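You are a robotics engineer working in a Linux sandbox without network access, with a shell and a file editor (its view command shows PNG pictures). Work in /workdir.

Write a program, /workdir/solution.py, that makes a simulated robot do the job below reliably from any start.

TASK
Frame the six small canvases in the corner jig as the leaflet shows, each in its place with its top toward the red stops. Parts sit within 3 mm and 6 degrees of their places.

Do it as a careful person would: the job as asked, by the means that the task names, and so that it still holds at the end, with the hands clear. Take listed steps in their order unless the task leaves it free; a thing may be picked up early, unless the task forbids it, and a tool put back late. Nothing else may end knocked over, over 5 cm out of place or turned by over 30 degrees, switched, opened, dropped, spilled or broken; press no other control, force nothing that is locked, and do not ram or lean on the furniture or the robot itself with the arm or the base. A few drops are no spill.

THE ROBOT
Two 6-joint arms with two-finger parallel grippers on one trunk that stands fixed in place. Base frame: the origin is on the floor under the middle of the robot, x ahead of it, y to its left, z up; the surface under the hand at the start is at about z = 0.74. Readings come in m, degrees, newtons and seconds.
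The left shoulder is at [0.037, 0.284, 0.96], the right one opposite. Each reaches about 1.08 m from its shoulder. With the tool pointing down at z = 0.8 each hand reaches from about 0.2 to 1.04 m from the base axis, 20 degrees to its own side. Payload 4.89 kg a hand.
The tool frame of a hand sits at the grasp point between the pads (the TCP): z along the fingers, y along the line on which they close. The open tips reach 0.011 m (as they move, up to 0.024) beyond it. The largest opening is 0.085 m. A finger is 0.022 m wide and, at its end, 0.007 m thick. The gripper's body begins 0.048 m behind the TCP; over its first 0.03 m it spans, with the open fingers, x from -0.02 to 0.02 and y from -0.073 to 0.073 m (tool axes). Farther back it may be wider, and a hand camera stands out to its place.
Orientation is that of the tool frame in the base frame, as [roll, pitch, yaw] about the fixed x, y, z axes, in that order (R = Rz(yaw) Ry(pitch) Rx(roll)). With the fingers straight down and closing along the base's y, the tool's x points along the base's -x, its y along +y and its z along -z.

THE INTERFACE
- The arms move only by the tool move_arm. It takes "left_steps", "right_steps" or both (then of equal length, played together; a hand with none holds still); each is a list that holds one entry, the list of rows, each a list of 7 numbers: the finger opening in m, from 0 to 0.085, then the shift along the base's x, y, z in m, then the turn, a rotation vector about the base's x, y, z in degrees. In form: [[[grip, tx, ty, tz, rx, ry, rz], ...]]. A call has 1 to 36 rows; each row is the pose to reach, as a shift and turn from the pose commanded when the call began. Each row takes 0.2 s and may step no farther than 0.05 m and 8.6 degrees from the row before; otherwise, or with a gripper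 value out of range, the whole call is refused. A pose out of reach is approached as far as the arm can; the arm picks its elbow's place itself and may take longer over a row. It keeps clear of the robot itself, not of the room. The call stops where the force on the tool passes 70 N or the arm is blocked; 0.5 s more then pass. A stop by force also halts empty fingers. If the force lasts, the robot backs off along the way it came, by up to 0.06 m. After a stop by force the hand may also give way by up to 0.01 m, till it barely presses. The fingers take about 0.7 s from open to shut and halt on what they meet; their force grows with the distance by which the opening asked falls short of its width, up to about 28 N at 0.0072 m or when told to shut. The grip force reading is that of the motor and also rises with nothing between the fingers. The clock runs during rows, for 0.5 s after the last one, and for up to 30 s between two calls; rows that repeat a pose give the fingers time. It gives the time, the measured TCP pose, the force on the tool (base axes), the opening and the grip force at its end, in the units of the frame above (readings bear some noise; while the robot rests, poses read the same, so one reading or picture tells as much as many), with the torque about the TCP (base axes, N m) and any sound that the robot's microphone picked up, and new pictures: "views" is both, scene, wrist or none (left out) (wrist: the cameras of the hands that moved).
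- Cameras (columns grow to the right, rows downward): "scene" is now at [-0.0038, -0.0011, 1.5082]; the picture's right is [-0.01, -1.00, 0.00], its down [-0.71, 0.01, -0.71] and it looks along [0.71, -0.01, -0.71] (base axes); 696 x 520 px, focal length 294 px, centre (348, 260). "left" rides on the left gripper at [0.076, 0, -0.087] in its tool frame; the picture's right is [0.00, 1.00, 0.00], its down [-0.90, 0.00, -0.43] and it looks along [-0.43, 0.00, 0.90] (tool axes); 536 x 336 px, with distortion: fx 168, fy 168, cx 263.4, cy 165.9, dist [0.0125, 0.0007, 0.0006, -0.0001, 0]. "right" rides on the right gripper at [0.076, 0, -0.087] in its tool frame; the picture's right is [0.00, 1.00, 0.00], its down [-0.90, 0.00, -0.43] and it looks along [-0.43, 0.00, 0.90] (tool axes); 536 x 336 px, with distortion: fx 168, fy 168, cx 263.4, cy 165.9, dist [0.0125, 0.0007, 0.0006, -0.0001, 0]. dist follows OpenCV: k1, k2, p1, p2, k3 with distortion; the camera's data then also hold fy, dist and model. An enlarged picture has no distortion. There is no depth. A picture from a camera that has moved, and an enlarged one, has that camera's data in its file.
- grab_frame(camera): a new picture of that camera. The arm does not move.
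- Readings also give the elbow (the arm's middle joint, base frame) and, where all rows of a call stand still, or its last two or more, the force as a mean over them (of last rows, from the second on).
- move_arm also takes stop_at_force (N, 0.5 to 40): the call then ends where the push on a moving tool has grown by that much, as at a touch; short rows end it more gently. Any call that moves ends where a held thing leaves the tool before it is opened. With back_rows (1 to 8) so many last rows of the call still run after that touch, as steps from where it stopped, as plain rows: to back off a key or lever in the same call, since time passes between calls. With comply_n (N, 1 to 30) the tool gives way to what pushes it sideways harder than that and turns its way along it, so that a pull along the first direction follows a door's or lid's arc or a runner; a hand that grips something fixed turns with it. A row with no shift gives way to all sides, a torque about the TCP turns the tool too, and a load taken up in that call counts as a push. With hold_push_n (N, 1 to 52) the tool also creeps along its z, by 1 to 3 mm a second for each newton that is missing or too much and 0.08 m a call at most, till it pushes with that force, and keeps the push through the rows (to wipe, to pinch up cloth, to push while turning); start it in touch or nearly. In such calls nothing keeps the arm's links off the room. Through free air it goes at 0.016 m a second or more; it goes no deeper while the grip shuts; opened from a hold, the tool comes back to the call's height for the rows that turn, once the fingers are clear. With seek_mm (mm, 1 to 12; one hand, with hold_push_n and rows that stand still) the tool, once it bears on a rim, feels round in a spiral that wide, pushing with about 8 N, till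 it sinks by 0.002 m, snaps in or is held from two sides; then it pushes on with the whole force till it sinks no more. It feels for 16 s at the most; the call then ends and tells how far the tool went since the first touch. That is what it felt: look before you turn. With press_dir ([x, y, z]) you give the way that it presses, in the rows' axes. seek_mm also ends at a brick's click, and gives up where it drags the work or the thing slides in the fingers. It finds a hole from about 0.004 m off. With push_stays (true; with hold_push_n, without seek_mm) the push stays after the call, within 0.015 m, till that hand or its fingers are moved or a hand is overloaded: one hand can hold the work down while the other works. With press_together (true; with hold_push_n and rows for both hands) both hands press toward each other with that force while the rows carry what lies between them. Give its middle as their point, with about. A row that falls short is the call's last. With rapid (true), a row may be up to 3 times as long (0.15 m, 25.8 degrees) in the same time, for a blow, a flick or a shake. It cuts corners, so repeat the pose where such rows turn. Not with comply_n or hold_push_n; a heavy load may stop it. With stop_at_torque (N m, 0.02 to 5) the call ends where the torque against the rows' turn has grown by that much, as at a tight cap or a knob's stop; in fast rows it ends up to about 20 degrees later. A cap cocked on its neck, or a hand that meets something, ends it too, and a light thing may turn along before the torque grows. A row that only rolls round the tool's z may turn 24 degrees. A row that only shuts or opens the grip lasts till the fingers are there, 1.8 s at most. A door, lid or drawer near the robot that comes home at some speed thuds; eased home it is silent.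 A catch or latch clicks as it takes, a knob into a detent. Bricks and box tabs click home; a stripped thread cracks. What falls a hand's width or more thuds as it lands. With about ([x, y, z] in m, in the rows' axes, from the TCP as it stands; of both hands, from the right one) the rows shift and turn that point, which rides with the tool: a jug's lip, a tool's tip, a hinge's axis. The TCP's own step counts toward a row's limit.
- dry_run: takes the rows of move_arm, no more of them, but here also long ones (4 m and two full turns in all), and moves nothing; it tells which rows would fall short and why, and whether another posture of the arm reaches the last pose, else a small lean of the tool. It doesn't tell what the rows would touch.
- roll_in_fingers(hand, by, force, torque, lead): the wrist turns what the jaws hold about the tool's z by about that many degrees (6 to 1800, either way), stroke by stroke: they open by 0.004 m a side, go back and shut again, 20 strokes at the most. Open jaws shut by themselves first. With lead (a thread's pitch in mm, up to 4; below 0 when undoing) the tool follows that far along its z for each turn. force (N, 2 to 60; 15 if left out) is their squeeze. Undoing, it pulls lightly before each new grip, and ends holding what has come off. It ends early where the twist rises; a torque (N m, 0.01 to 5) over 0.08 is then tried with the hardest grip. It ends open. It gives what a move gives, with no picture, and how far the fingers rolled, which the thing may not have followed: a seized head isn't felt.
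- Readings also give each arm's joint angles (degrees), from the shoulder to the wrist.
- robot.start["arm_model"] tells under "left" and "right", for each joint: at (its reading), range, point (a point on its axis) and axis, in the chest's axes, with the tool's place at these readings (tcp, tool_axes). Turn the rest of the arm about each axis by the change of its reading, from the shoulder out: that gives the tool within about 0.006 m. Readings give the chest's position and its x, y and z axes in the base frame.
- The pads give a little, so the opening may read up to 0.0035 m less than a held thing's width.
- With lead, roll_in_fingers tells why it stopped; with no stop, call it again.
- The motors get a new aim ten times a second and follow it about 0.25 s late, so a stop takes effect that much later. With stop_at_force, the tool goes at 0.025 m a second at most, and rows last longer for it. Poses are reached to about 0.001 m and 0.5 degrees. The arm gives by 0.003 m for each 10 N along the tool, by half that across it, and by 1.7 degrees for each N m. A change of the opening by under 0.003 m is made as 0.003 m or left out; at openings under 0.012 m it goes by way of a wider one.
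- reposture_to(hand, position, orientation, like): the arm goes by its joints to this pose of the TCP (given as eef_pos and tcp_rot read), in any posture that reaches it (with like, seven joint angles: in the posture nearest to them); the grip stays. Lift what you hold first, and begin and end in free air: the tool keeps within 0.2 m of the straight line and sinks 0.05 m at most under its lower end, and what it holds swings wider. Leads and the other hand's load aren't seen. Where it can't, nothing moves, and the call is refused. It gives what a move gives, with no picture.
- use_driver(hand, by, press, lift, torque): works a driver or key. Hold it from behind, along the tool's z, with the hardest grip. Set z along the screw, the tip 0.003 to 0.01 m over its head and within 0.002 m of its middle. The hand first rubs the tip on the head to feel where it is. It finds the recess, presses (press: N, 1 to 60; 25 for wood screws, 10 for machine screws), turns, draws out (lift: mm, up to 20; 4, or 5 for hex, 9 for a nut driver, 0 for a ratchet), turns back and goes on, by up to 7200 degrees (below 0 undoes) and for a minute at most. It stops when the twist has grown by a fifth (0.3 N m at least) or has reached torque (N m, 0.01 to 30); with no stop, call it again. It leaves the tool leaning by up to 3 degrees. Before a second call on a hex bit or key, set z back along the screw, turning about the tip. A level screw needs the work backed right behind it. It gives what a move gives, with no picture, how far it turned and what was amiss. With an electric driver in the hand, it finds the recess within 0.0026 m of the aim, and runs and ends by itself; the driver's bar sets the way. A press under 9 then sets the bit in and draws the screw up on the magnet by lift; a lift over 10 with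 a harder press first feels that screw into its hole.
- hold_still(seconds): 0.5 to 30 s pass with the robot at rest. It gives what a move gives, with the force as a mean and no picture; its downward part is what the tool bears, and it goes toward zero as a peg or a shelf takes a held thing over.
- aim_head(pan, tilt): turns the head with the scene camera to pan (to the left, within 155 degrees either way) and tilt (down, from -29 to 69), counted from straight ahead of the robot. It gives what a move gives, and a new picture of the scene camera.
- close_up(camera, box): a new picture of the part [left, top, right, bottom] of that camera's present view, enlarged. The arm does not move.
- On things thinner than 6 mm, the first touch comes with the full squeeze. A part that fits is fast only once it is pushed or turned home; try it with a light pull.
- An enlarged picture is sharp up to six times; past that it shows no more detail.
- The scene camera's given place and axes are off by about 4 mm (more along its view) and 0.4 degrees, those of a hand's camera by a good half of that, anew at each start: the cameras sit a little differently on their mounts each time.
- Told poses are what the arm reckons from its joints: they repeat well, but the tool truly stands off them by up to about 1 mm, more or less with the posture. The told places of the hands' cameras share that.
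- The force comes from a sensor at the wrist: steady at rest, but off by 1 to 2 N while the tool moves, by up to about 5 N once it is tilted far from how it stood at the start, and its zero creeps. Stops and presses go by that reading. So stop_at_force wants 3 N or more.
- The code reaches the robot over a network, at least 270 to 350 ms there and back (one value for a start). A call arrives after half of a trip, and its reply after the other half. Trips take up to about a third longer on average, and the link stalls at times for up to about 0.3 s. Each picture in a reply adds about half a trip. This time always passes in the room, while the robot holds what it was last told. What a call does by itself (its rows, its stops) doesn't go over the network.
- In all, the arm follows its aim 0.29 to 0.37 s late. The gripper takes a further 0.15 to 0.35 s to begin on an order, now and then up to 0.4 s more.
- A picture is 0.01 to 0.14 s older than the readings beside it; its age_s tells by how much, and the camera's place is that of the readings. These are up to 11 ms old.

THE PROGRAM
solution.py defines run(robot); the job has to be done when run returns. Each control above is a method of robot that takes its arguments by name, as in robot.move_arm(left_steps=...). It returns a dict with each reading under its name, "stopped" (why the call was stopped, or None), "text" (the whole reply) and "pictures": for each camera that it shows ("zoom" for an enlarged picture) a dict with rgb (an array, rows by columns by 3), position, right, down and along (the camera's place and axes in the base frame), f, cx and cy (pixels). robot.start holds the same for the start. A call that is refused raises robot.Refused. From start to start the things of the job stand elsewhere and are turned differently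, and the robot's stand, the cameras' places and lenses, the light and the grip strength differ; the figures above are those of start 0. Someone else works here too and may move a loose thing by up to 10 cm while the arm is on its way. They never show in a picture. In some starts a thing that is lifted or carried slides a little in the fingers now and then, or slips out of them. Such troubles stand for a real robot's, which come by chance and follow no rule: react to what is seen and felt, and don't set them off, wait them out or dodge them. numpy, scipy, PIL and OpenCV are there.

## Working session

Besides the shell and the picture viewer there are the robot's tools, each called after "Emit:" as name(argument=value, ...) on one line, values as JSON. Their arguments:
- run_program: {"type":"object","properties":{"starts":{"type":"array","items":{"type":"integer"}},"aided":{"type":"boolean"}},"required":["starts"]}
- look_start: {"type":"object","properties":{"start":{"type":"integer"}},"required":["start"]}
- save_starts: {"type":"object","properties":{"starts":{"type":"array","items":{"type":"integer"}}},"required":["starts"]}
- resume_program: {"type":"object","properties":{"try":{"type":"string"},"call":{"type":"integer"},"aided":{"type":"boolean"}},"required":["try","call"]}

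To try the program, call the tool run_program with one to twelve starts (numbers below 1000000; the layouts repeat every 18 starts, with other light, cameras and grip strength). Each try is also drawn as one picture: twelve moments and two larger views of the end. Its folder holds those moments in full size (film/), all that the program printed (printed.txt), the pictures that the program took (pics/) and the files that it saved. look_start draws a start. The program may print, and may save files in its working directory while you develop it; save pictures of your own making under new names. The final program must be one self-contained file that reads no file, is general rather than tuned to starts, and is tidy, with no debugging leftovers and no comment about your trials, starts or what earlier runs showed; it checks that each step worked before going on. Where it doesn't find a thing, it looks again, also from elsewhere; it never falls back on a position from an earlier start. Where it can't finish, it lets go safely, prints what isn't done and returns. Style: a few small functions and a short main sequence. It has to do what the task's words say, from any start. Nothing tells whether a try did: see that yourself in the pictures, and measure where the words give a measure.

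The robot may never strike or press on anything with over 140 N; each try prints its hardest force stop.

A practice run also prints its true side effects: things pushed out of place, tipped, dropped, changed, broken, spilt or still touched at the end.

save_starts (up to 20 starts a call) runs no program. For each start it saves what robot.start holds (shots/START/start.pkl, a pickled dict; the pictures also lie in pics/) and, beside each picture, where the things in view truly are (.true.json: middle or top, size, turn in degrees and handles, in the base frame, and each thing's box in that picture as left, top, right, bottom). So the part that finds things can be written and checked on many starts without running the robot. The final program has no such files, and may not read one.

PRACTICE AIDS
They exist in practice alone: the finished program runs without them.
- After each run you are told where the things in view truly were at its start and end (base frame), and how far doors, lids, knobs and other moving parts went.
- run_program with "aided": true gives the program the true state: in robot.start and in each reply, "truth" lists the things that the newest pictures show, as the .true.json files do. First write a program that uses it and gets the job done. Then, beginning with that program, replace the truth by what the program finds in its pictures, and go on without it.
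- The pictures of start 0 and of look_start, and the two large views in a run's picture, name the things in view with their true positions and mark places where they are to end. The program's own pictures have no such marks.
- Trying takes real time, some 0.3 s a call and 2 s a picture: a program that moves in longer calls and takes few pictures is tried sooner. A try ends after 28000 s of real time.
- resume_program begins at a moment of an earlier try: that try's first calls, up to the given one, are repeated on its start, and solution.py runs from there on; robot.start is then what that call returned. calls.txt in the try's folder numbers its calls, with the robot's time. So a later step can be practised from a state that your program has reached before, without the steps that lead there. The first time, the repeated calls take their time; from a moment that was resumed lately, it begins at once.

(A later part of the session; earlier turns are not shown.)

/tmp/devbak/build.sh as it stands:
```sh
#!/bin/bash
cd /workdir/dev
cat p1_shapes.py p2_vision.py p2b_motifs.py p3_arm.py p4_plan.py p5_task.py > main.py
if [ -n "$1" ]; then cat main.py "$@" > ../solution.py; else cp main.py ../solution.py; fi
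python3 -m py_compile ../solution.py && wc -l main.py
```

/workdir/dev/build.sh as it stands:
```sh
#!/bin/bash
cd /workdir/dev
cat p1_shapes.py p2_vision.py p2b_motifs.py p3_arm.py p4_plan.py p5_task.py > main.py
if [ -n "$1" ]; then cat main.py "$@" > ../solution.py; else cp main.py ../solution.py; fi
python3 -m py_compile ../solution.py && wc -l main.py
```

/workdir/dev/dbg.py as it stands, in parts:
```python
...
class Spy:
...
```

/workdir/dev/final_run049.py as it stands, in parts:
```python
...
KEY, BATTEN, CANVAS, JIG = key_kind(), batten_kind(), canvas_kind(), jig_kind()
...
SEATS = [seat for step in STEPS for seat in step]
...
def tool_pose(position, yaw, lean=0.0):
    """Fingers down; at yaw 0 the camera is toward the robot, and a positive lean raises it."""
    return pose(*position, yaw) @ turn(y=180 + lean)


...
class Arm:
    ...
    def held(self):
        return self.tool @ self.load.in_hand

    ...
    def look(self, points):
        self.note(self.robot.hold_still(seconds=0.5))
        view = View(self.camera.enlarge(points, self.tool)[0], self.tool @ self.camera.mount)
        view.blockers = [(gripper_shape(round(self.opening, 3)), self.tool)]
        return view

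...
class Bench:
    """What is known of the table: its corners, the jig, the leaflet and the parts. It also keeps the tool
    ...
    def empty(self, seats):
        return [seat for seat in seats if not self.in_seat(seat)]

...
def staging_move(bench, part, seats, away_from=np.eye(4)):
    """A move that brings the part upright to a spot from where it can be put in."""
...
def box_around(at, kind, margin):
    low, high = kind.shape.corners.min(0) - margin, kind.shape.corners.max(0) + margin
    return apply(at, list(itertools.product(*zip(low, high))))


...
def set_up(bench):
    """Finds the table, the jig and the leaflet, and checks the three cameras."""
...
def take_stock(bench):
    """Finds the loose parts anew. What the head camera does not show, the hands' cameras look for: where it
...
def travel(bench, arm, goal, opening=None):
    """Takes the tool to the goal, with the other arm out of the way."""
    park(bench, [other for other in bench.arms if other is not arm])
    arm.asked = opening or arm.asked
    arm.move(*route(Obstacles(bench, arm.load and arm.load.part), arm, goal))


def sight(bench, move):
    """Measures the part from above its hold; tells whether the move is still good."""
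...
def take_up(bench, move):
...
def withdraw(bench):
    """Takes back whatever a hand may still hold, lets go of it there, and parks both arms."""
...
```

```bash
cd /workdir/dev && cat x2.py | head -60; echo ------; sed -n 80,140p dbg.py; echo -----; cat x_sock3.py
```

```text
def run(robot):
    spy=Spy(robot); bench=Bench(spy); set_up(bench); out=[]
    part=next(p for p in bench.parts if p.motif=='zebra')
    for arm in bench.arms:
        n=0
        for lean,h,back in ((0,0.065,0.0),(25,0.03,0.03),(25,0.06,0.03)):
            for yaw in (0,90,180,270):
                tool=part.at@pose(yaw=yaw)@tool_pose((0,0,0.02+h),0,lean)@pose(-back)
                if not Obstacles(bench).allow(arm,tool,0.085,0.004): continue
                try: travel(bench,arm,tool)
                except Setback: continue
                view=arm.look(box_around(part.at,CANVAS,0.006))
                at,score=refit(bench,view,part,leeway(6,6,2,rz=5)); n+=1
                out.append(dict(who='%d %d'%(lean,yaw),rgb=view.rgb,camera=view.camera,f=view.f,centre=view.centre,at=at,truth=DBG.get('last'),tool=arm.tool))
        park(bench,[arm])
        if n>5: break
    pickle.dump(out,open('fits.pkl','wb')); print(len(out)); print(' '*2600+'.')
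------
_jaws=Arm.set_jaws
def _sj(self,o):
    was=self.opening; r=_jaws(self,o)
    if o<was and self.load: print('   jaws %.1f asked %.1f F %.1f'%(self.opening*1000,self.asked*1000,DBG['reply'][self.side+'_grip_force']))
    return r
Arm.set_jaws=_sj
def _si(self,*a): Exception.__init__(self,*a); print('   SETBACK',*a)
Setback.__init__=_si
def verdict(spy):
    b=DBG['bench']
    if b.jig is None: return
    T=[t for t in spy.aim_head(pan=-4,tilt=46)['truth'] if 'size' in t and 'turn' not in t and any(w in t['name'] for w in('bar','key','batten','canvas'))]
    T=list({(t['name'],tuple(t['centre'])):t for t in T}.values()); bad=[]; worst=0
    for s in SEATS:
        g=b.jig@s.at; c=g[:3,3].copy(); c[2]={LONG_BAR:.761,SHORT_BAR:.761,KEY:.7563,BATTEN:.765}.get(s.kind) or dict(dandelion=.776,ladybird=.776,knot=.775).get(s.motif,.773)
        C=[t for t in T if (s.motif or s.kind.name.split()[0]) in t['name']]
        t=min(C,key=lambda t:np.linalg.norm(c-t['centre'])) if C else None
        d=np.linalg.norm((c-t['centre'])[:2]) if t else 9
        per=180 if len(s.goals(b.jig))>1 else 360; dy=abs((t['yaw']-yaw_of(g)+per/2)%per-per/2) if t else 0
        if s.kind in(LONG_BAR,SHORT_BAR) and t: dy=abs((t['yaw']-yaw_of(g))%360-180)
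        if d>.003 or dy>4 or not -.002<t['centre'][2]-c[2]<.002: bad.append((s.name,t and t['centre'],t and t['yaw']))
        else: worst=max(worst,d)
    print('VERDICT','OK' if not bad else bad[:4],'worst %.1f'%(worst*1000))
_run=run
def run(robot):
    spy=Spy(robot)
    try: _run(spy)
    except Exception: DBG['crash']=1; traceback.print_exc(limit=-4,file=sys.stdout)
    finally:
        if DBG.get('last'): verdict(spy)
        pickle.dump(DBG['views'],open('views.pkl','wb'))
        if DBG['bench'].jig is not None:
            b=DBG['bench']; pickle.dump((b.low,b.high,b.jig,b.leaflet,[(p.kind.name,p.at,p.motif,SEATS.index(p.seat) if p.seat else None) for p in b.parts],[a.tool for a in b.arms]),open('bench.pkl','wb'))
            print('JIG',b.jig[:3,3].round(4).tolist(),round(yaw_of(b.jig),2),'t',DBG['t'],'cpu',round(time.process_time()))
        if 'crash' not in DBG: print(' '*2600+'.')
-----

_ins=insert; _mh=measure_hold; DBG['done']=set(); DBG['cap']=1500
def insert(arm,goal,seat):
    global measure_hold
    if seat.kind is not KEY or seat in DBG['done'] or len(DBG['done'])>=3: return _ins(arm,goal,seat)
    DBG['done'].add(seat); asked=arm.asked
    if True:
        arm.move(raised(goal,random.choice([.02,.028,.035]))@inv(arm.load.in_hand)@pose(random.uniform(-.012,.002),random.uniform(-.002,.002))); arm.set_jaws(.02); arm.set_jaws(asked); print('   FORCED over socket'); raise Setback('forced')
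    arm.move(raised(goal,.028)@inv(arm.load.in_hand)@pose(*[random.uniform(-.012,.012) for _ in 'xy'])); arm.set_jaws(.02); arm.set_jaws(asked); print('   FORCED unnoticed')
    measure_hold=lambda *a:None
    try: _ins(arm,goal,seat)
    finally: measure_hold=_mh
_pk=press_key
def press_key(arm,goal):
    h=_pk(arm,goal); print('   PRESS %.1f'%(h*1000),sys._getframe(1).f_code.co_name); return h
SEATS[8:]=[]
_miss=Bench.missing
ALL=[s for st in STEPS for s in st]
Bench.missing=lambda self:list((Counter(s.kind for s in ALL)-Counter(p.kind for p in self.parts)).elements())
_stage=staging_move
def staging_move(bench,part,seats,away_from=np.eye(4)): return _stage(bench,part,bench.empty(ALL) if len(seats)>1 or part.kind is not seats[0].kind else seats,away_from)
```

```bash
cd /workdir/dev && cat p3_arm.py
```

```text
# ---------------------------------------------------------------- the arms

def tool_pose(position, yaw, lean=0.0):
    """Fingers down; at yaw 0 the camera is toward the robot, and a positive lean raises it."""
    return pose(*position, yaw) @ turn(y=180 + lean)


class Camera:
    """The mount is the camera's pose on what carries it: a hand's tool or, for the head, the base."""

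    def __init__(self, robot, name, picture, carrier=np.eye(4)):
        self.robot, self.name, self.whole = robot, name, View(picture, told_pose(picture))
        self.mount = inv(carrier) @ self.whole.camera

    def enlarge(self, points, carrier=np.eye(4), tiles=1):
        """Enlarged pictures that, side by side, show the points."""
        self.whole.camera, size = carrier @ self.mount, self.whole.size
        pixels = np.clip(self.whole.project(points), 0, size)
        extent = np.ptp(pixels, axis=0) / [tiles, 1]
        half = size * np.clip(np.max((extent + 8) / size), 1 / 6, 1) / 2
        middles = [np.clip(pixels.min(0) + extent * [tile + 0.5, 0.5], half, size - half) for tile in range(tiles)]
        boxes = [np.rint(np.r_[middle - half, middle + half]).astype(int).tolist() for middle in middles]
        return [self.robot.close_up(camera=self.name, box=box)["pictures"]["zoom"] for box in boxes]

    def calibrate(self, view, shape, at, span):
        """Corrects the mount, and the view, by a shape whose pose is known."""
        seen, score = fit(view, shape, at, span, pivot=inv(at) @ view.camera)
        if score < 0.3:
            raise Setback(f"the {self.name} camera could not be checked")
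        change = inv(view.camera) @ at @ inv(seen) @ view.camera
        self.mount, view.camera = self.mount @ change, view.camera @ change


# What a hand holds: the part, its pose in the tool frame, and the opening at which the jaws let go of it.
Load = namedtuple("Load", "part in_hand opening")


class Arm:
    REACH, ROLL_LIMIT = 0.808, 168

    def __init__(self, robot, side):
        self.robot, self.side, self.sign = robot, side, 1 if side == "right" else -1
        self.base = np.array([0.06, -0.42 * self.sign, 0.96])
        self.note(robot.start)
        self.camera = Camera(robot, side, robot.start["pictures"][side], self.tool)
        self.home = tool_pose((0.5, -0.28, 1.27) if side == "right" else (0.45, 0.4, 1.27), 0)
        self.asked, self.load = 0.085, None

    def note(self, reply):
        self.tool = pose(*reply[self.side + "_eef_pos"])
        self.tool[:3, :3] = Rotation.from_euler("xyz", reply[self.side + "_tcp_rot"], degrees=True).as_matrix()
        self.opening, self.clock = reply[self.side + "_gripper_width"], reply["t"]

    def held(self):
        return self.tool @ self.load.in_hand

    def wrist(self, position, axis):
        """The forearm's end, and the tool's x axis at no roll, for a TCP and a direction of the fingers."""
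        centre = position - 0.242 * axis
        x, y, _ = centre - self.base
        heading = np.arctan2(y, x) - self.sign * np.arcsin(0.134 / max(np.hypot(x, y), 0.2))
        across = np.array([-np.sin(heading), np.cos(heading), 0])
        inward = unit(cross(across, axis))
        return centre + 0.1 * inward - 0.127 * self.sign * across, inward

    def coordinates(self, tool):
        """TCP, direction of the fingers, and the roll of the last joint."""
        inward = self.wrist(tool[:3, 3], tool[:3, 2])[1]
        return np.r_[tool[:3, 3], tool[:3, 2], np.arctan2(-inward @ tool[:3, 1], inward @ tool[:3, 0]) / DEG]

    def tool_at(self, coordinates):
        position, axis, roll = coordinates[:3], unit(coordinates[3:6]), coordinates[6]
        inward, tool = self.wrist(position, axis)[1], pose(*position)
        tool[:3, :3] = np.c_[inward, cross(axis, inward), axis]
        return tool @ pose(yaw=roll)

    def reaches(self, tool):
        forearm = self.wrist(tool[:3, 3], tool[:3, 2])[0]
        return (0.2 < np.linalg.norm(forearm - self.base) < self.REACH
                and abs(self.coordinates(tool)[6]) < self.ROLL_LIMIT)

    def path(self, stations, stride=0.04):
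        """Poses along straight lines through the stations, with the last joint kept within its range."""
        poses = []
        for a, b in zip(stations, stations[1:]):
            start, end = self.coordinates(a), self.coordinates(b)
            for count in itertools.count(int(np.linalg.norm((end - start)[:3]) / stride) + 1):
                leg = [self.tool_at(c) for c in np.linspace(start, end, count + 1)]
                if all(angle_between(p, q) < 8.2 for p, q in zip(leg, leg[1:])):
                    break
            poses += leg[1:]
        return poses

    def play(self, poses, **guard):
        """Goes through the poses; tells why it was stopped on the way, if it was."""
        for first in range(0, len(poses), 36):
            rows = [[self.asked, *(at - self.tool)[:3, 3], *untwist(at @ inv(self.tool))[3:] / DEG]
                    for at in poses[first:first + 36]]
            reply = self.robot.move_arm(**{self.side + "_steps": [np.array(rows).tolist()]}, **guard)
            self.note(reply)
            if reply["stopped"]:
                return reply["stopped"]
        return None

    def move(self, *stations, stride=0.04):
        stopped = self.play(self.path([self.tool, *stations], stride))
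        if stopped or distance(self.tool, stations[-1]) > 0.01:
            raise Setback(f"the {self.side} arm did not arrive: {stopped or 'it fell short'}")

    def feel(self, *stations, stride, force):
        return self.play(self.path([self.tool, *stations], stride), stop_at_force=force)

    def set_jaws(self, opening):
        self.asked = min(opening, 0.085) if opening > 0.012 else 0.0
        return self.play([self.tool] * 2)

    def grip(self, opening):
        """Begins anew if the closing is cut short, as it is when a part shifts between the jaws."""
        wide = self.asked
        for _ in range(4):
            if not self.set_jaws(opening):
                return
            self.set_jaws(wide)

    def is_holding(self):
        self.note(self.robot.hold_still(seconds=1))
        return self.opening > self.asked + 0.3 * MM

    def look(self, points):
        self.note(self.robot.hold_still(seconds=0.5))
        view = View(self.camera.enlarge(points, self.tool)[0], self.tool @ self.camera.mount)
        view.blockers = [(gripper_shape(round(self.opening, 3)), self.tool)]
        return view
```

```bash
cd /workdir/dev && grep -n "^def \|^class \|^Move\|^Hold" p4_plan.py && sed -n '/^def staging_move/,/^def next_move/p' p4_plan.py && sed -n '/^def next_move/,$p' p4_plan.py
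```

```text
5:class Part:
32:class Bench:
69:def relief_of(bench):
77:def hand_points(opening):
81:class Obstacles:
135:Hold = namedtuple("Hold", "grip tool shut opening skew seats cost")
137:Move = namedtuple("Move", "part arm hold goal seat cost")
140:def tool_on(grip, yaw, lean, cant, height):
150:def holds_for(kind):
169:def key_box(at):
174:def holds_as_it_lies(part):
184:def righting_holds(kind):
199:def release_opening(hold):
203:def seating_moves(obstacles, part, seat):
212:def best_from(obstacles, at, moves):
224:def free_spots(obstacles, part):
243:def reaching(obstacles, at, holds):
249:def move_to_spot(obstacles, part, holds, spots):
258:def staging_move(bench, part, seats, away_from=np.eye(4)):
270:def key_righting_moves(bench, part):
283:def shared_out(bench, seats):
296:def possible_moves(bench, seats):
312:def next_move(bench):
322:def low_ways(bench, arm, goal):
335:def winding_ways(arm, goal, is_free):
349:def let_down(obstacles, tools, points):
359:def route(obstacles, arm, goal):
def staging_move(bench, part, seats, away_from=np.eye(4)):
    """A move that brings the part upright to a spot from where it can be put in."""
    obstacles = Obstacles(bench, part)
    onward = [move for seat in seats if seat.takes(part) for move in seating_moves(obstacles, part, seat)]
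    spots = (spot for spot in free_spots(obstacles, part)
             if distance(spot, away_from) > 0.15 and best_from(obstacles, spot, onward))
    if not part.is_tipped:
        return move_to_spot(obstacles, part, holds_for(part.kind), spots)
    spots = spots if part.kind is KEY else (spot @ PROPPED for spot in spots)
    return move_to_spot(obstacles, part, righting_holds(part.kind), spots)


def key_righting_moves(bench, part):
    """Moves that set a tipped key on either of its faces or, failing that, take it where there is room for it."""
    upright = np.eye(3)[np.abs(part.at[2, :2]).argmax()]
    for _ in range(2):
        part.at = part.at @ KEY_MIDDLE @ turn(*180 * upright) @ inv(KEY_MIDDLE)
        yield staging_move(bench, part, bench.empty(SEATS))
    obstacles = Obstacles(bench, part)
    spots = (spot @ key_box(part.at)[1] for spot in free_spots(obstacles, part))
    roomy = (spot for spot in spots
             if distance(spot, part.at) > 0.02 and any(reaching(obstacles, spot, righting_holds(KEY)[:8])))
    yield move_to_spot(obstacles, part, holds_as_it_lies(part), roomy)


def shared_out(bench, seats):
    """Shares the loose parts out among the seats: (part, seat, direct move or None), the easiest first."""
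    parts = [part for part in bench.loose() if any(seat.takes(part) for seat in seats)]
    maps, moves = [Obstacles(bench, part) for part in parts], {}
    costs = np.full((len(parts), len(seats)), 1000.0)
    for (i, part), (j, seat) in itertools.product(enumerate(parts), enumerate(seats)):
        if seat.takes(part):
            move = moves[i, j] = best_from(maps[i], part.at, seating_moves(maps[i], part, seat))
            costs[i, j] = move.cost if move else 20
    pairs = sorted(zip(*optimize.linear_sum_assignment(costs)), key=lambda pair: costs[pair])
    return [(parts[i], seats[j], moves[i, j]) for i, j in pairs if (i, j) in moves]


def possible_moves(bench, seats):
    """First what lies on other things is cleared, then the seats are filled, then what hems a part in is moved."""
    for part in sorted(bench.loose(), key=lambda part: -part.at[2, 3]):
        if part.is_tipped and part.kind is KEY:
            yield from key_righting_moves(bench, part)
        elif not part.stands_on_table:
            yield staging_move(bench, part, bench.empty(SEATS))
    shares = shared_out(bench, seats)
    for part, seat, move in shares:
        yield move or staging_move(bench, part, [seat])
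    for (part, _, _), other in itertools.product(shares, bench.loose()):
        is_near = 0 < distance(other.at, part.at) < 0.2
        if is_near and any(reaching(Obstacles(bench, part, other), part.at, holds_as_it_lies(part))):
            yield staging_move(bench, other, bench.empty(SEATS), away_from=part.at)


def next_move(bench):
def next_move(bench):
    """If there is none, the parts that are due are doubted, and moves that failed are allowed again."""
    seats = next(filter(None, map(bench.empty, STEPS)))
    for move in filter(None, possible_moves(bench, seats)):
        return move
    bench.mistaken += [part.at for part in bench.loose() if any(seat.takes(part) for seat in seats)]
    bench.misses.clear()
    raise Setback(f"no {seats[0].name} was found within reach")


def low_ways(bench, arm, goal):
    """Level ways to the goal, straight or round the leaflet; the lowest and shortest first."""
    def detours(tool):
        x, y, *rest = arm.coordinates(tool)
        x = min(x, bench.jig[0, 3] - 0.03)
        return [[]] + [[arm.tool_at(np.r_[x, aside, rest])] for aside in (max(y, bench.low[1] + 0.22), y)]

    ways = sorted(([arm.tool, *out, *into, goal] for out in detours(arm.tool) for into in detours(goal)), key=len)
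    for heights in (np.arange(0.8, 0.87, 0.015), np.arange(0.88, 1.1, 0.04)):
        for way, height in itertools.product(ways, heights):
            yield [raised(tool, max(0, height - tool[2, 3])) for tool in way]


def winding_ways(arm, goal, is_free):
    """Ways that are found by growing a tree of random steps from either end."""
    trees, random = ([[raised(arm.tool, 0.01)]], [[goal]]), np.random.default_rng()
    for tree in trees * 1000:
        branch = tree[int(len(tree) * random.random() ** 0.5)]
        step = random.normal([0, 0, 0.02, 0, 0, -0.05, 0], [0.05, 0.05, 0.03, 0.15, 0.15, 0, 25])
        station = arm.tool_at(arm.coordinates(branch[-1]) + step)
        if is_free([branch[-1], station]):
            tree.append(branch + [station])
            out, into = [min(side, key=lambda way: distance(way[-1], station)) for side in trees]
            if is_free([out[-1], into[-1]]):
                yield out + into[::-1]


def let_down(obstacles, tools, points):
    """The poses lowered as far as the things below allow, so that a part that slips does not fall far."""
    around = np.c_[circle(0.012, 0, 0)[::2], np.zeros(8)]
    spare = [min(obstacles.headroom(apply(tool, points) + aside) for aside in around) - CARRY for tool in tools]
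    lowest = np.array([tool[2, 3] for tool in tools]) - np.maximum(spare, 0)
    steps_apart = np.abs(np.subtract.outer(*[np.arange(len(tools))] * 2))
    heights = np.max(lowest - 0.015 * np.maximum(steps_apart - 1, 0), axis=1)
    return [raised(tool, min(0, height - tool[2, 3])) for tool, height in zip(tools, heights)]


def route(obstacles, arm, goal):
    """Stations to the goal, clear of the parts, the leaflet and the walls."""
    load = apply(arm.load.in_hand, arm.load.part.kind.shape.points[::3]) if arm.load else np.zeros((0, 3))

    def is_free(stations):
        return all(obstacles.allow(arm, tool, arm.opening, 0.012, load) for tool in arm.path(stations, 0.012))

    for way in itertools.chain(filter(is_free, low_ways(obstacles.bench, arm, goal)), winding_ways(arm, goal, is_free)):
        if arm.load:
            lower_way = let_down(obstacles, way[:1] + arm.path(way, 0.018), np.vstack([hand_points(arm.opening), load]))
            way = lower_way if is_free(lower_way) else way
        return way + [goal]
    raise Setback("no free way for the arm")
```

```bash
cd /workdir/dev && cat > x_back.py <<'EOF'


def run(robot):
    spy=Spy(robot); bench=Bench(spy); set_up(bench); take_stock(bench)
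    part=next(p for p in bench.parts if p.motif=='zebra')
    move=staging_move(bench,part,bench.empty(SEATS)); arm=move.arm; other=next(a for a in bench.arms if a is not arm)
    sight(bench,move); take_up(bench,move)
    travel(bench,arm,tool_pose((0.56,-0.22*arm.sign,1.05),-90*arm.sign))
    arm.move(tool_pose((0.56,-0.12*arm.sign,1.08),-90*arm.sign,85))
    c=arm.held()[:3,3]; print(arm.side,c,arm.held()[:3,2])
    for n,(yaw,lean,d,h) in enumerate(((90,-0,0.10,0.0),(90,45,0.09,0.0),(90,60,0.08,-0.03))):
        try:
            other.move(tool_pose(c+[0,d*arm.sign+0.06*arm.sign,h+0.03],yaw*arm.sign,lean))
            v=other.look(box_around(arm.held(),CANVAS,0.01)); cv2.imwrite('back%d.png'%n,v.rgb[:,:,::-1])
        except Exception as e: print(e)
    print(' '*2600+'.')
EOF
./build.sh dbg.py x_back.py
```

```text
1588 main.py
```

Emit:
run_program(starts=[0], aided=true)

```text
start 0: the program crashed; ended at 56 s after 24 calls; force stops 0; side effects: none; picture: runs/050_start0/film.png
truly, at the start (base frame, m): long frame bar middle [0.71, 0.083, 0.752], turned 7.0 degrees; short frame bar middle [0.673, 0.181, 0.752], turned 174.0 degrees; long frame bar middle [0.689, -0.301, 0.752], turned 0.0 degrees; short frame bar middle [0.681, -0.373, 0.752], turned 176.0 degrees; bow tie key middle [0.615, -0.209, 0.747], turned 29.0 degrees; bow tie key middle [0.993, -0.44, 0.747], turned -18.0 degrees; bow tie key middle [0.823, 0.147, 0.747], turned -176.0 degrees; bow tie key middle [0.88, 0.119, 0.747], turned -103.0 degrees; mounting batten middle [0.696, 0.382, 0.748], turned 143.0 degrees; mounting batten middle [0.717, -0.462, 0.748], turned 11.0 degrees; dandelion canvas middle [0.946, -0.51, 0.751], turned -99.0 degrees; zebra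 canvas middle [0.881, -0.336, 0.748], turned -103.0 degrees; ladybird canvas middle [0.976, 0.234, 0.751], turned -10.0 degrees; leopard canvas middle [0.939, 0.361, 0.748], turned 149.0 degrees; ginkgo canvas middle [0.895, -0.432, 0.748], turned -87.0 degrees; knot canvas middle [0.867, 0.262, 0.75], turned 72.0 degrees
truly, at the end (base frame, m): long frame bar middle [0.71, 0.083, 0.752], turned 7.0 degrees; short frame bar middle [0.673, 0.181, 0.752], turned 174.0 degrees; long frame bar middle [0.689, -0.301, 0.752], turned 0.0 degrees; short frame bar middle [0.681, -0.373, 0.752], turned 176.0 degrees; bow tie key middle [0.615, -0.209, 0.747], turned 29.0 degrees; bow tie key middle [0.993, -0.44, 0.747], turned -18.0 degrees; bow tie key middle [0.823, 0.147, 0.747], turned -176.0 degrees; bow tie key middle [0.88, 0.119, 0.747], turned -103.0 degrees; mounting batten middle [0.696, 0.382, 0.748], turned 143.0 degrees; mounting batten middle [0.717, -0.462, 0.748], turned 11.0 degrees; dandelion canvas middle [0.946, -0.51, 0.751], turned -99.0 degrees; zebra canvas middle [0.937, -0.371, 0.748], turned -105.0 degrees; ladybird canvas middle [0.976, 0.234, 0.751], turned -10.0 degrees; leopard canvas middle [0.939, 0.361, 0.748], turned 149.0 degrees; ginkgo canvas middle [0.895, -0.432, 0.748], turned -87.0 degrees; knot canvas middle [0.867, 0.262, 0.75], turned 72.0 degrees
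   fit1 calibrate 0.60 [2.7 2.1 -3.3|0.0 -0.0 -0.1] f363
   fit2 check_hand_camera 0.72 [5.1 -2.2 -0.8|0.0 0.0 0.3] f217
   fit3 calibrate 0.68 [-1.9 -1.7 1.6|0.1 -0.0 -0.1] f351
   fit4 check_hand_camera 0.73 [0.5 -0.0 1.0|0.0 0.0 0.0] f224
   fit5 calibrate 0.73 [-0.3 0.1 -6.8|0.2 0.2 -0.2] f1052
   fit6 set_up 0.79 [13.5 3.2 0.0|0.0 0.0 -0.8] f293
   stock 16 missing [] 0.06
   fit7 sight 0.10 [-3.7 9.3 -0.0|0.0 0.0 5.2] f516
   SETBACK the canvas is not where it was seen
Traceback (most recent call last):
  File "solution.py", line 1709, in run
    sight(bench,move); take_up(bench,move)
    ~~~~~^^^^^^^^^^^^
  File "solution.py", line 1420, in sight
    raise Setback(f"the {part.kind.name} is not where it was seen")
<run_path>.Setback: the canvas is not where it was seen
```

```bash
cd /workdir/dev && python3 - <<'EOF'
s=open('x_back.py').read()
s=s.replace("""set_up(bench); take_stock(bench)
    part=next(p for p in bench.parts if p.motif=='zebra')
    move=staging_move(bench,part,bench.empty(SEATS)); arm=move.arm; other=next(a for a in bench.arms if a is not arm)
    sight(bench,move); take_up(bench,move)
""","""set_up(bench)
    for _ in range(3):
        try:
            withdraw(bench); take_stock(bench)
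            part=next(p for p in bench.parts if p.motif=='zebra')
            move=staging_move(bench,part,bench.empty(SEATS)); arm=move.arm; other=next(a for a in bench.arms if a is not arm)
            sight(bench,move); take_up(bench,move); break
        except Setback: pass
""")
open('x_back.py','w').write(s)
EOF
./build.sh dbg.py x_back.py
```

```text
1588 main.py
```

Emit:
run_program(starts=[0], aided=true)

```text
start 0: the program ran to its end; ended at 85 s after 40 calls; force stops 0; side effects: sm zebra is still touched; picture: runs/051_start0/film.png
truly, at the start (base frame, m): long frame bar middle [0.71, 0.083, 0.752], turned 7.0 degrees; short frame bar middle [0.673, 0.181, 0.752], turned 174.0 degrees; long frame bar middle [0.689, -0.301, 0.752], turned 0.0 degrees; short frame bar middle [0.681, -0.373, 0.752], turned 176.0 degrees; bow tie key middle [0.615, -0.209, 0.747], turned 29.0 degrees; bow tie key middle [0.993, -0.44, 0.747], turned -18.0 degrees; bow tie key middle [0.823, 0.147, 0.747], turned -176.0 degrees; bow tie key middle [0.88, 0.119, 0.747], turned -103.0 degrees; mounting batten middle [0.696, 0.382, 0.748], turned 143.0 degrees; mounting batten middle [0.717, -0.462, 0.748], turned 11.0 degrees; dandelion canvas middle [0.946, -0.51, 0.751], turned -99.0 degrees; zebra canvas middle [0.881, -0.336, 0.748], turned -103.0 degrees; ladybird canvas middle [0.976, 0.234, 0.751], turned -10.0 degrees; leopard canvas middle [0.939, 0.361, 0.748], turned 149.0 degrees; ginkgo canvas middle [0.895, -0.432, 0.748], turned -87.0 degrees; knot canvas middle [0.867, 0.262, 0.75], turned 72.0 degrees
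truly, at the end (base frame, m): long frame bar middle [0.71, 0.083, 0.752], turned 7.0 degrees; short frame bar middle [0.673, 0.181, 0.752], turned 174.0 degrees; long frame bar middle [0.689, -0.301, 0.752], turned 0.0 degrees; short frame bar middle [0.681, -0.373, 0.752], turned 176.0 degrees; bow tie key middle [0.615, -0.209, 0.747], turned 29.0 degrees; bow tie key middle [0.993, -0.44, 0.747], turned -18.0 degrees; bow tie key middle [0.823, 0.147, 0.747], turned -176.0 degrees; bow tie key middle [0.88, 0.119, 0.747], turned -103.0 degrees; mounting batten middle [0.696, 0.382, 0.748], turned 143.0 degrees; mounting batten middle [0.717, -0.462, 0.748], turned 11.0 degrees; dandelion canvas middle [0.946, -0.51, 0.751], turned -99.0 degrees; zebra canvas middle [0.561, -0.101, 1.078], turned 180.0 degrees; ladybird canvas middle [0.976, 0.234, 0.751], turned -10.0 degrees; leopard canvas middle [0.939, 0.361, 0.748], turned 149.0 degrees; ginkgo canvas middle [0.895, -0.432, 0.748], turned -87.0 degrees; knot canvas middle [0.867, 0.262, 0.75], turned 72.0 degrees
                                                                                                                                                                                                                                                                                                                                                                                                                                                                                                                                                                                                                                                                                                                                                                                                                                                                                                                                                                                                                                                                                                                                                                                                                                                                                                                                                           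                                                                                                                                                                                                                                                                                                                                                                                                                                                                                                                                                                                                                                                                                                                                                                                                                                                                                                                                                                                                                                                                                                                                                                                                                                       .
```

```bash
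cd /workdir/dev && ./build.sh && cmp ../solution.py final_run049.py && echo restored; cd ../runs/051_start0 && tail -6 printed.txt | cut -c1-200; python3 - <<'EOF'
import cv2,glob,numpy as np
fs=sorted(glob.glob('back*.png')+glob.glob('*/back*.png')); print(fs)
cv2.imwrite('/tmp/g.png',np.hstack([cv2.resize(cv2.imread(f),(640,400)) for f in fs]))
EOF
```

```text
1588 main.py
restored
   stock 16 missing [] 0.06
   fit7 sight 0.84 [-1.3 0.1 -1.6|0.0 0.0 0.3] f516
   #26 guard 6 z 0.7641 [-0.7, -0.1, 1.5]  
   jaws 48.0 asked 46.7 F 4.9
right [ 0.56 -0.1   1.08] [-0.01 -1.    0.09]
                                                                                                                                                                                                        
['back0.png', 'back1.png', 'back2.png']
```

View /tmp/g.png

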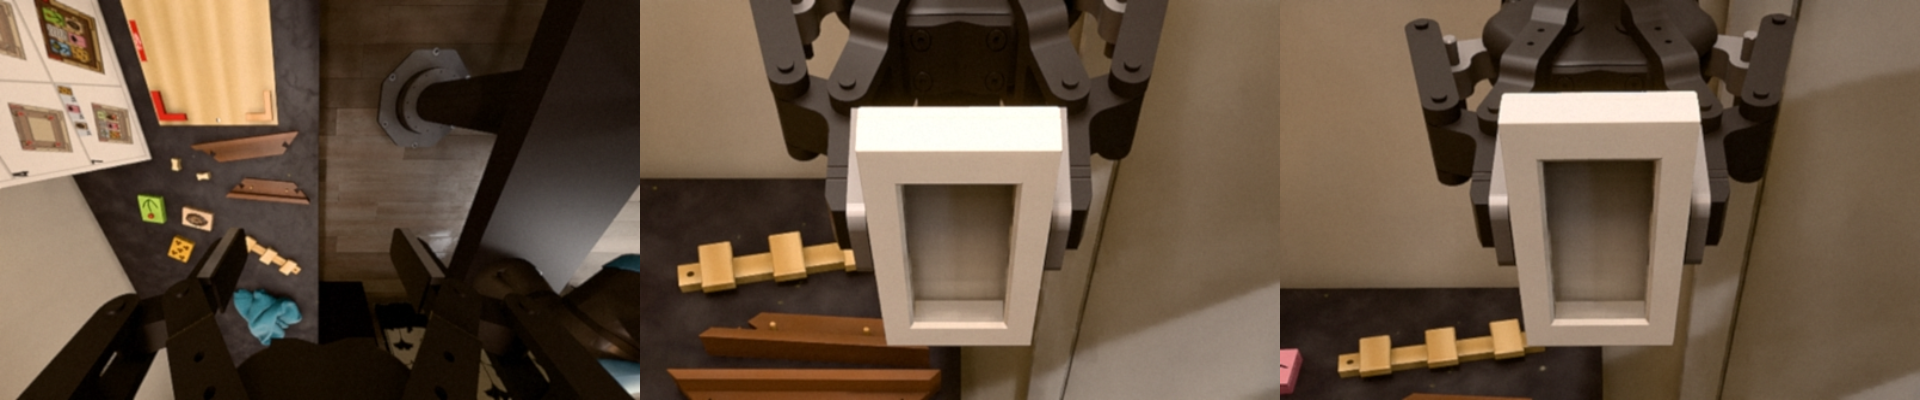

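```bash
cd /workdir/dev; for s in 124 125 126; do echo == $s; grep -v "^   #\|^ *\.$\|jaws" ../runs/048_start$s/printed.txt | awk '/FORCED/{f=1} f' | grep -v "STRAY.* 0\.[0-3]" | cut -c1-190 | tail -n +1 | head -48; done
```

```text
== 124
   FORCED over socket
   SETBACK forced
Setback: forced
   fit44 inspect 0.63 [1.0 -0.0 0.1|0.0 0.0 -0.1] f232
   fit45 sits 0.58 [-0.3 0.1 -0.2|0.0 0.0 0.2] f380
   fit46 sits 0.66 [-0.1 0.7 -0.5|2.2 -0.0 0.2] f380
   fit47 sits 0.68 [-0.8 0.4 -0.4|0.0 0.0 -0.0] f263
   fit48 sits 0.71 [-0.7 0.8 -0.5|1.5 0.9 0.5] f263
   fit49 sits 0.73 [0.7 1.3 -0.6|0.0 0.0 0.2] f249
   fit50 sits 0.71 [1.0 1.1 0.4|0.6 0.3 0.3] f249
   fit51 sits 0.71 [-0.4 0.4 -0.5|0.0 0.0 0.3] f263
   fit52 sits 0.77 [-0.5 0.9 -0.7|2.2 -0.5 0.0] f263
   stock 11 missing ['bow tie key'] 0.12
   fit53 look_again 0.05 [-3.0 1.4 0.6|-1.6 -1.0 0.5] f608
   fit54 look_again 0.05 [-1.6 -0.9 -0.0|-0.0 0.0 -4.2] f608
   fit55 look_again 0.37 [-1.9 -0.7 -5.9|-1.2 7.3 0.2] f726
   fit56 look_again 0.28 [1.9 0.5 0.0|0.0 0.0 -0.9] f726
   fit57 look_again 0.47 [-1.0 -0.2 -2.0|-0.4 -1.7 0.8] f601
   fit58 look_again 0.35 [-0.7 0.4 0.2|-0.0 0.0 -2.2] f601
   fit59 look_again 0.37 [0.9 1.0 -1.0|0.2 -1.8 -3.0] f601
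   fit60 look_again 0.36 [-0.5 0.1 -0.2|-0.0 -0.0 -0.1] f601
   fit61 look_again 0.46 [1.2 0.1 -3.7|-3.2 -6.8 -0.5] f601
   fit62 look_again 0.38 [-2.2 0.4 -0.2|0.0 -0.0 0.6] f601
   fit63 STRAY bow tie key 0.57 at [0.847, -0.043, 0.769] around [0.84, -0.03] truth [0.845, -0.037, 0.769] off [3. 1. 1.] yaw 18.0/43 tilt 90/81
   fit64 look_again 0.58 [-3.0 -1.2 -1.9|-2.8 12.9 -6.0] f690
   fit65 look_again 0.61 [0.0 2.7 0.6|0.4 0.0 0.0] f690
   fit66 STRAY bow tie key 0.77 at [0.844, -0.045, 0.769] around [0.84, -0.04] truth [0.845, -0.037, 0.769] off [ 0. -0.  0.] yaw 18.0/179 tilt 90/90
   fit67 look_again 0.84 [-1.2 -0.2 -0.7|-0.5 4.3 -0.6] f690
   fit68 look_again 0.61 [0.0 -0.1 0.6|0.1 -0.0 0.0] f690
   ENTER bow tie key in  leaning truth [0.845, -0.037, 0.769] off [ 0. -1.  1.] yaw 18.0/-101 tilt 90/94
t321 #165 bow tie key left from [0.845, -0.046] w 15.0 lean 6 skew 10 cant -80 to [-0.003, 0.203] STAGE PERCHED
   fit69 sight 0.53 [0.6 1.0 1.1|0.6 -4.4 2.2] f901
   fit70 set_down 0.64 [0.1 -4.9 0.2|-12.4 0.0 0.0] f787
t378 #181 bow tie key left from [0.769, 0.084] w 13.6 lean 45 skew 0 cant 0 to [0.001, 0.196] STAGE PERCHED
   fit71 sight 0.64 [-0.2 -0.1 -1.8|-0.2 -0.0 -0.0] f697
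   fit72 set_down 0.71 [-0.9 -0.0 1.0|0.0 0.0 0.4] f821
t409 #195 bow tie key left from [0.767, 0.092] w 13.6 lean 0 skew 0 cant 0 to [0.071, 0.087]  
   fit73 sight 0.61 [-0.1 0.0 0.5|0.0 0.0 0.4] f832
   fit74 measure_hold 0.63 [0.6 0.5 -1.4|0.1 1.4 -0.1] f423
   fit75 measure_hold 0.65 [1.1 0.3 -2.2|-0.5 1.5 -0.3] f423
   fit76 measure_seat 0.51 [-0.3 -2.4 0.0|0.0 0.0 -0.6] f423
   fit77 measure_seat 0.33 [-1.8 -1.3 0.2|0.0 0.0 0.8] f423
   fit78 measure_hold 0.64 [0.5 0.0 -0.7|-0.1 -0.1 -0.1] f680
   fit79 measure_hold 0.64 [0.6 -0.0 -0.9|-0.2 -0.2 -0.1] f680
   PRESS 0.7 put_in
   fit80 sits 0.53 [0.3 -0.1 1.1|-0.0 -0.0 -0.1] f764
   fit81 sits 0.57 [0.2 -0.8 1.7|-2.9 -0.4 -0.3] f764
t452 #221 bow tie key left from [0.605, -0.243] w 13.6 lean 0 skew 0 cant 0 to [-0.071, -0.087]  
== 125
   FORCED over socket
   SETBACK forced
Setback: forced
   fit55 inspect 0.75 [0.9 0.4 -0.1|0.0 0.0 0.1] f224
   fit56 sits 0.78 [0.6 1.6 -0.0|0.0 0.0 -0.1] f240
   fit57 sits 0.78 [0.6 1.6 0.2|0.5 -0.2 -0.1] f240
   fit58 sits 0.61 [-0.0 -0.1 -0.4|0.0 0.0 -0.0] f367
   fit59 sits 0.65 [0.1 0.3 -0.6|1.5 0.2 0.0] f367
   fit60 sits 0.68 [0.5 -0.2 0.1|0.0 0.0 -0.1] f259
   fit61 sits 0.70 [0.6 0.0 0.2|1.1 0.4 0.1] f259
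   fit62 sits 0.72 [-1.4 0.4 -0.2|0.0 0.0 -0.2] f258
   fit63 sits 0.76 [-1.4 0.7 -0.2|1.7 0.1 -0.1] f258
   stock 11 missing ['bow tie key'] 0.08
   fit64 look_again 0.05 [2.6 -0.3 0.3|0.5 0.1 0.5] f601
   fit65 look_again 0.05 [0.2 -0.2 0.0|-0.0 0.0 0.2] f601
   fit66 look_again 0.43 [1.2 -0.3 -5.7|-2.4 -4.5 -0.3] f588
   fit67 look_again 0.31 [-3.1 -0.9 -0.5|0.0 -0.0 3.3] f588
   fit68 look_again 0.50 [-0.1 -0.2 -0.6|-4.9 1.0 0.4] f588
   fit69 look_again 0.49 [0.2 1.2 -0.1|-0.0 -0.0 0.6] f588
   fit70 look_again 0.32 [-0.6 0.8 -0.9|-1.9 0.1 0.2] f588
   fit71 look_again 0.30 [-0.0 0.4 -0.2|0.0 0.0 -0.8] f588
   fit72 look_again 0.59 [-0.2 -0.7 3.4|0.3 -2.5 1.1] f588
   fit73 look_again 0.53 [-0.0 0.3 0.2|0.0 0.0 0.3] f588
   PRESS -7.5 is_bare_socket
   fit75 STRAY bow tie key 0.43 at [0.555, -0.01, 0.764] around [0.55, -0.01] truth [0.555, -0.017, 0.764] off [ 1.  0. -0.] yaw 9.0/10 tilt 90/89
   fit76 look_again 0.75 [0.8 -0.3 0.2|-5.3 -0.8 5.7] f689
   fit77 look_again 0.68 [-0.7 0.4 -0.5|-0.0 -0.3 -0.0] f689
   fit78 STRAY bow tie key 0.58 at [0.555, -0.009, 0.765] around [0.56, -0.01] truth [0.555, -0.017, 0.764] off [1. 0. 1.] yaw 9.0/9 tilt 90/88
   fit79 look_again 0.71 [-0.0 0.5 -0.0|0.1 -0.2 -0.2] f689
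   fit80 look_again 0.68 [0.1 0.4 0.0|0.0 0.1 0.0] f689
   ENTER bow tie key in  leaning truth [0.555, -0.017, 0.764] off [2. 0. 0.] yaw 9.0/9 tilt 90/84
t452 #210 bow tie key left from [0.556, -0.01] w 24 lean 45 skew 0 cant 0 to [-0.04, 0.192] STAGE PERCHED
   fit81 sight 0.65 [-1.4 1.6 1.0|6.7 -0.5 -5.6] f858
   fit82 set_down 0.62 [0.9 -0.2 0.9|0.0 0.0 0.4] f997
t508 #225 bow tie key left from [0.578, 0.087] w 13.6 lean 0 skew 0 cant 0 to [0.071, 0.087]  
   fit83 sight 0.59 [-0.4 -0.5 0.5|0.0 0.0 -0.1] f844
   fit84 measure_hold 0.56 [0.0 -0.3 0.1|0.0 -0.2 0.0] f393
   fit85 measure_hold 0.55 [0.1 -0.5 0.1|-0.5 -0.2 -0.4] f393
   fit86 measure_seat 0.52 [1.3 -2.0 0.0|0.0 0.0 -0.3] f393
   fit87 measure_seat 0.70 [-1.0 -1.3 -0.2|0.0 0.0 -0.0] f393
   FORCED over socket
   SETBACK forced
Setback: forced
   fit88 inspect 0.76 [0.4 0.3 0.3|0.0 0.0 0.0] f226
   fit89 sits 0.77 [0.5 1.2 0.0|0.0 0.0 -0.0] f242
   fit90 sits 0.76 [0.7 1.1 0.7|0.7 1.2 0.3] f242
   fit91 sits 0.63 [0.2 0.3 -0.8|0.0 0.0 -0.0] f370
   fit92 sits 0.65 [0.2 0.7 -1.0|1.3 0.1 0.0] f370
== 126
   FORCED over socket
   SETBACK forced
Setback: forced
   fit44 inspect 0.86 [0.3 -0.2 -0.1|0.0 0.0 -0.0] f224
   fit45 sits 0.71 [-0.2 0.4 0.0|0.0 0.0 0.1] f367
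   fit46 sits 0.75 [-0.2 0.6 0.1|1.2 0.1 0.1] f367
   fit47 sits 0.66 [-0.1 -0.0 0.4|0.0 0.0 -0.1] f262
   fit48 sits 0.68 [-0.1 0.0 0.7|1.1 0.2 -0.0] f262
   fit49 sits 0.87 [-0.7 0.8 0.8|0.0 0.0 -0.1] f240
   fit50 sits 0.88 [-0.3 0.7 1.1|-0.1 0.9 0.1] f240
   fit51 sits 0.83 [-0.1 -0.1 0.0|0.0 0.0 -0.1] f262
   fit52 sits 0.84 [-0.1 0.1 0.1|0.9 -0.3 -0.2] f262
   stock 11 missing ['bow tie key'] 0.06
   fit53 look_again 0.06 [11.8 -5.9 4.1|6.2 5.2 -7.2] f588
   fit54 look_again 0.05 [-0.5 -7.6 0.0|0.0 -0.0 -4.8] f588
   fit55 look_again 0.46 [0.0 -0.2 -0.8|0.3 -1.3 0.5] f698
   fit56 look_again 0.46 [-0.4 -0.1 -0.0|0.0 0.0 0.1] f698
   fit57 look_again 0.76 [0.3 0.2 0.9|1.4 -2.2 0.4] f582
   fit58 look_again 0.68 [-0.4 -0.5 0.1|-0.0 -0.0 -0.2] f582
   PRESS -0.5 is_bare_socket
   ENTER bow tie key in seat level truth [0.836, -0.192, 0.756] off [ 0. -1.  1.] yaw 45.0/45 tilt 0/0
t297 #156 bow tie key left from [0.824, 0.146] w 13.6 lean 0 skew 0 cant 0 to [0.071, 0.087]  
   fit60 sight 0.70 [0.0 1.1 -0.2|0.0 0.0 -0.5] f858
   fit61 measure_hold 0.70 [0.1 0.3 -0.2|0.1 -0.2 -0.0] f477
   fit62 measure_hold 0.71 [0.2 0.4 -0.3|0.5 -0.2 0.1] f477
   fit63 measure_seat 0.70 [-0.4 -0.2 -0.3|0.0 0.0 -0.0] f477
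   fit64 measure_seat 0.66 [0.1 0.7 -0.2|0.0 0.0 -0.2] f477
   FORCED over socket
   SETBACK forced
Setback: forced
   fit65 inspect 0.87 [0.2 -0.3 -0.2|0.0 0.0 0.0] f224
   fit66 sits 0.85 [-0.8 0.8 0.6|0.0 0.0 -0.1] f240
   fit67 sits 0.85 [-0.6 0.7 0.7|-0.1 0.3 -0.0] f240
   fit68 sits 0.81 [-1.4 0.4 -0.0|0.0 0.0 0.2] f262
   fit69 sits 0.83 [-1.3 0.6 0.0|0.8 0.1 0.3] f262
   fit70 sits 0.69 [-0.3 -0.0 0.7|0.0 0.0 -0.2] f820
   fit71 sits 0.70 [-0.3 0.6 1.7|-0.0 0.0 -0.3] f820
   stock 10 missing ['bow tie key'] 0.06
   fit72 look_again 0.05 [-5.1 1.7 -0.8|-0.1 -3.2 -0.6] f745
   fit73 look_again 0.05 [-1.4 -3.8 0.0|-0.0 0.0 -1.1] f745
   fit74 look_again 0.23 [-0.4 -0.6 -2.0|3.7 -5.0 -1.0] f698
   fit75 look_again 0.25 [-1.2 -1.2 -0.0|-0.0 -0.0 -3.6] f698
   fit76 look_again 0.49 [-0.7 0.2 -1.0|-0.0 -2.1 1.7] f576
   fit77 look_again 0.48 [-0.6 0.1 -0.0|0.0 -0.0 0.0] f576
   fit78 look_again 0.61 [-0.1 -0.7 -1.4|1.8 -1.9 0.6] f588
   fit79 look_again 0.58 [-0.6 -0.5 -0.1|0.0 0.0 0.5] f588
   PRESS -8.0 is_bare_socket
   fit81 STRAY bow tie key 0.46 at [0.878, -0.065, 0.779] around [0.84, -0.03] truth [0.841, -0.021, 0.767] off [ 30. -45.  11.] yaw 153.0/-27 tilt 51/98
```

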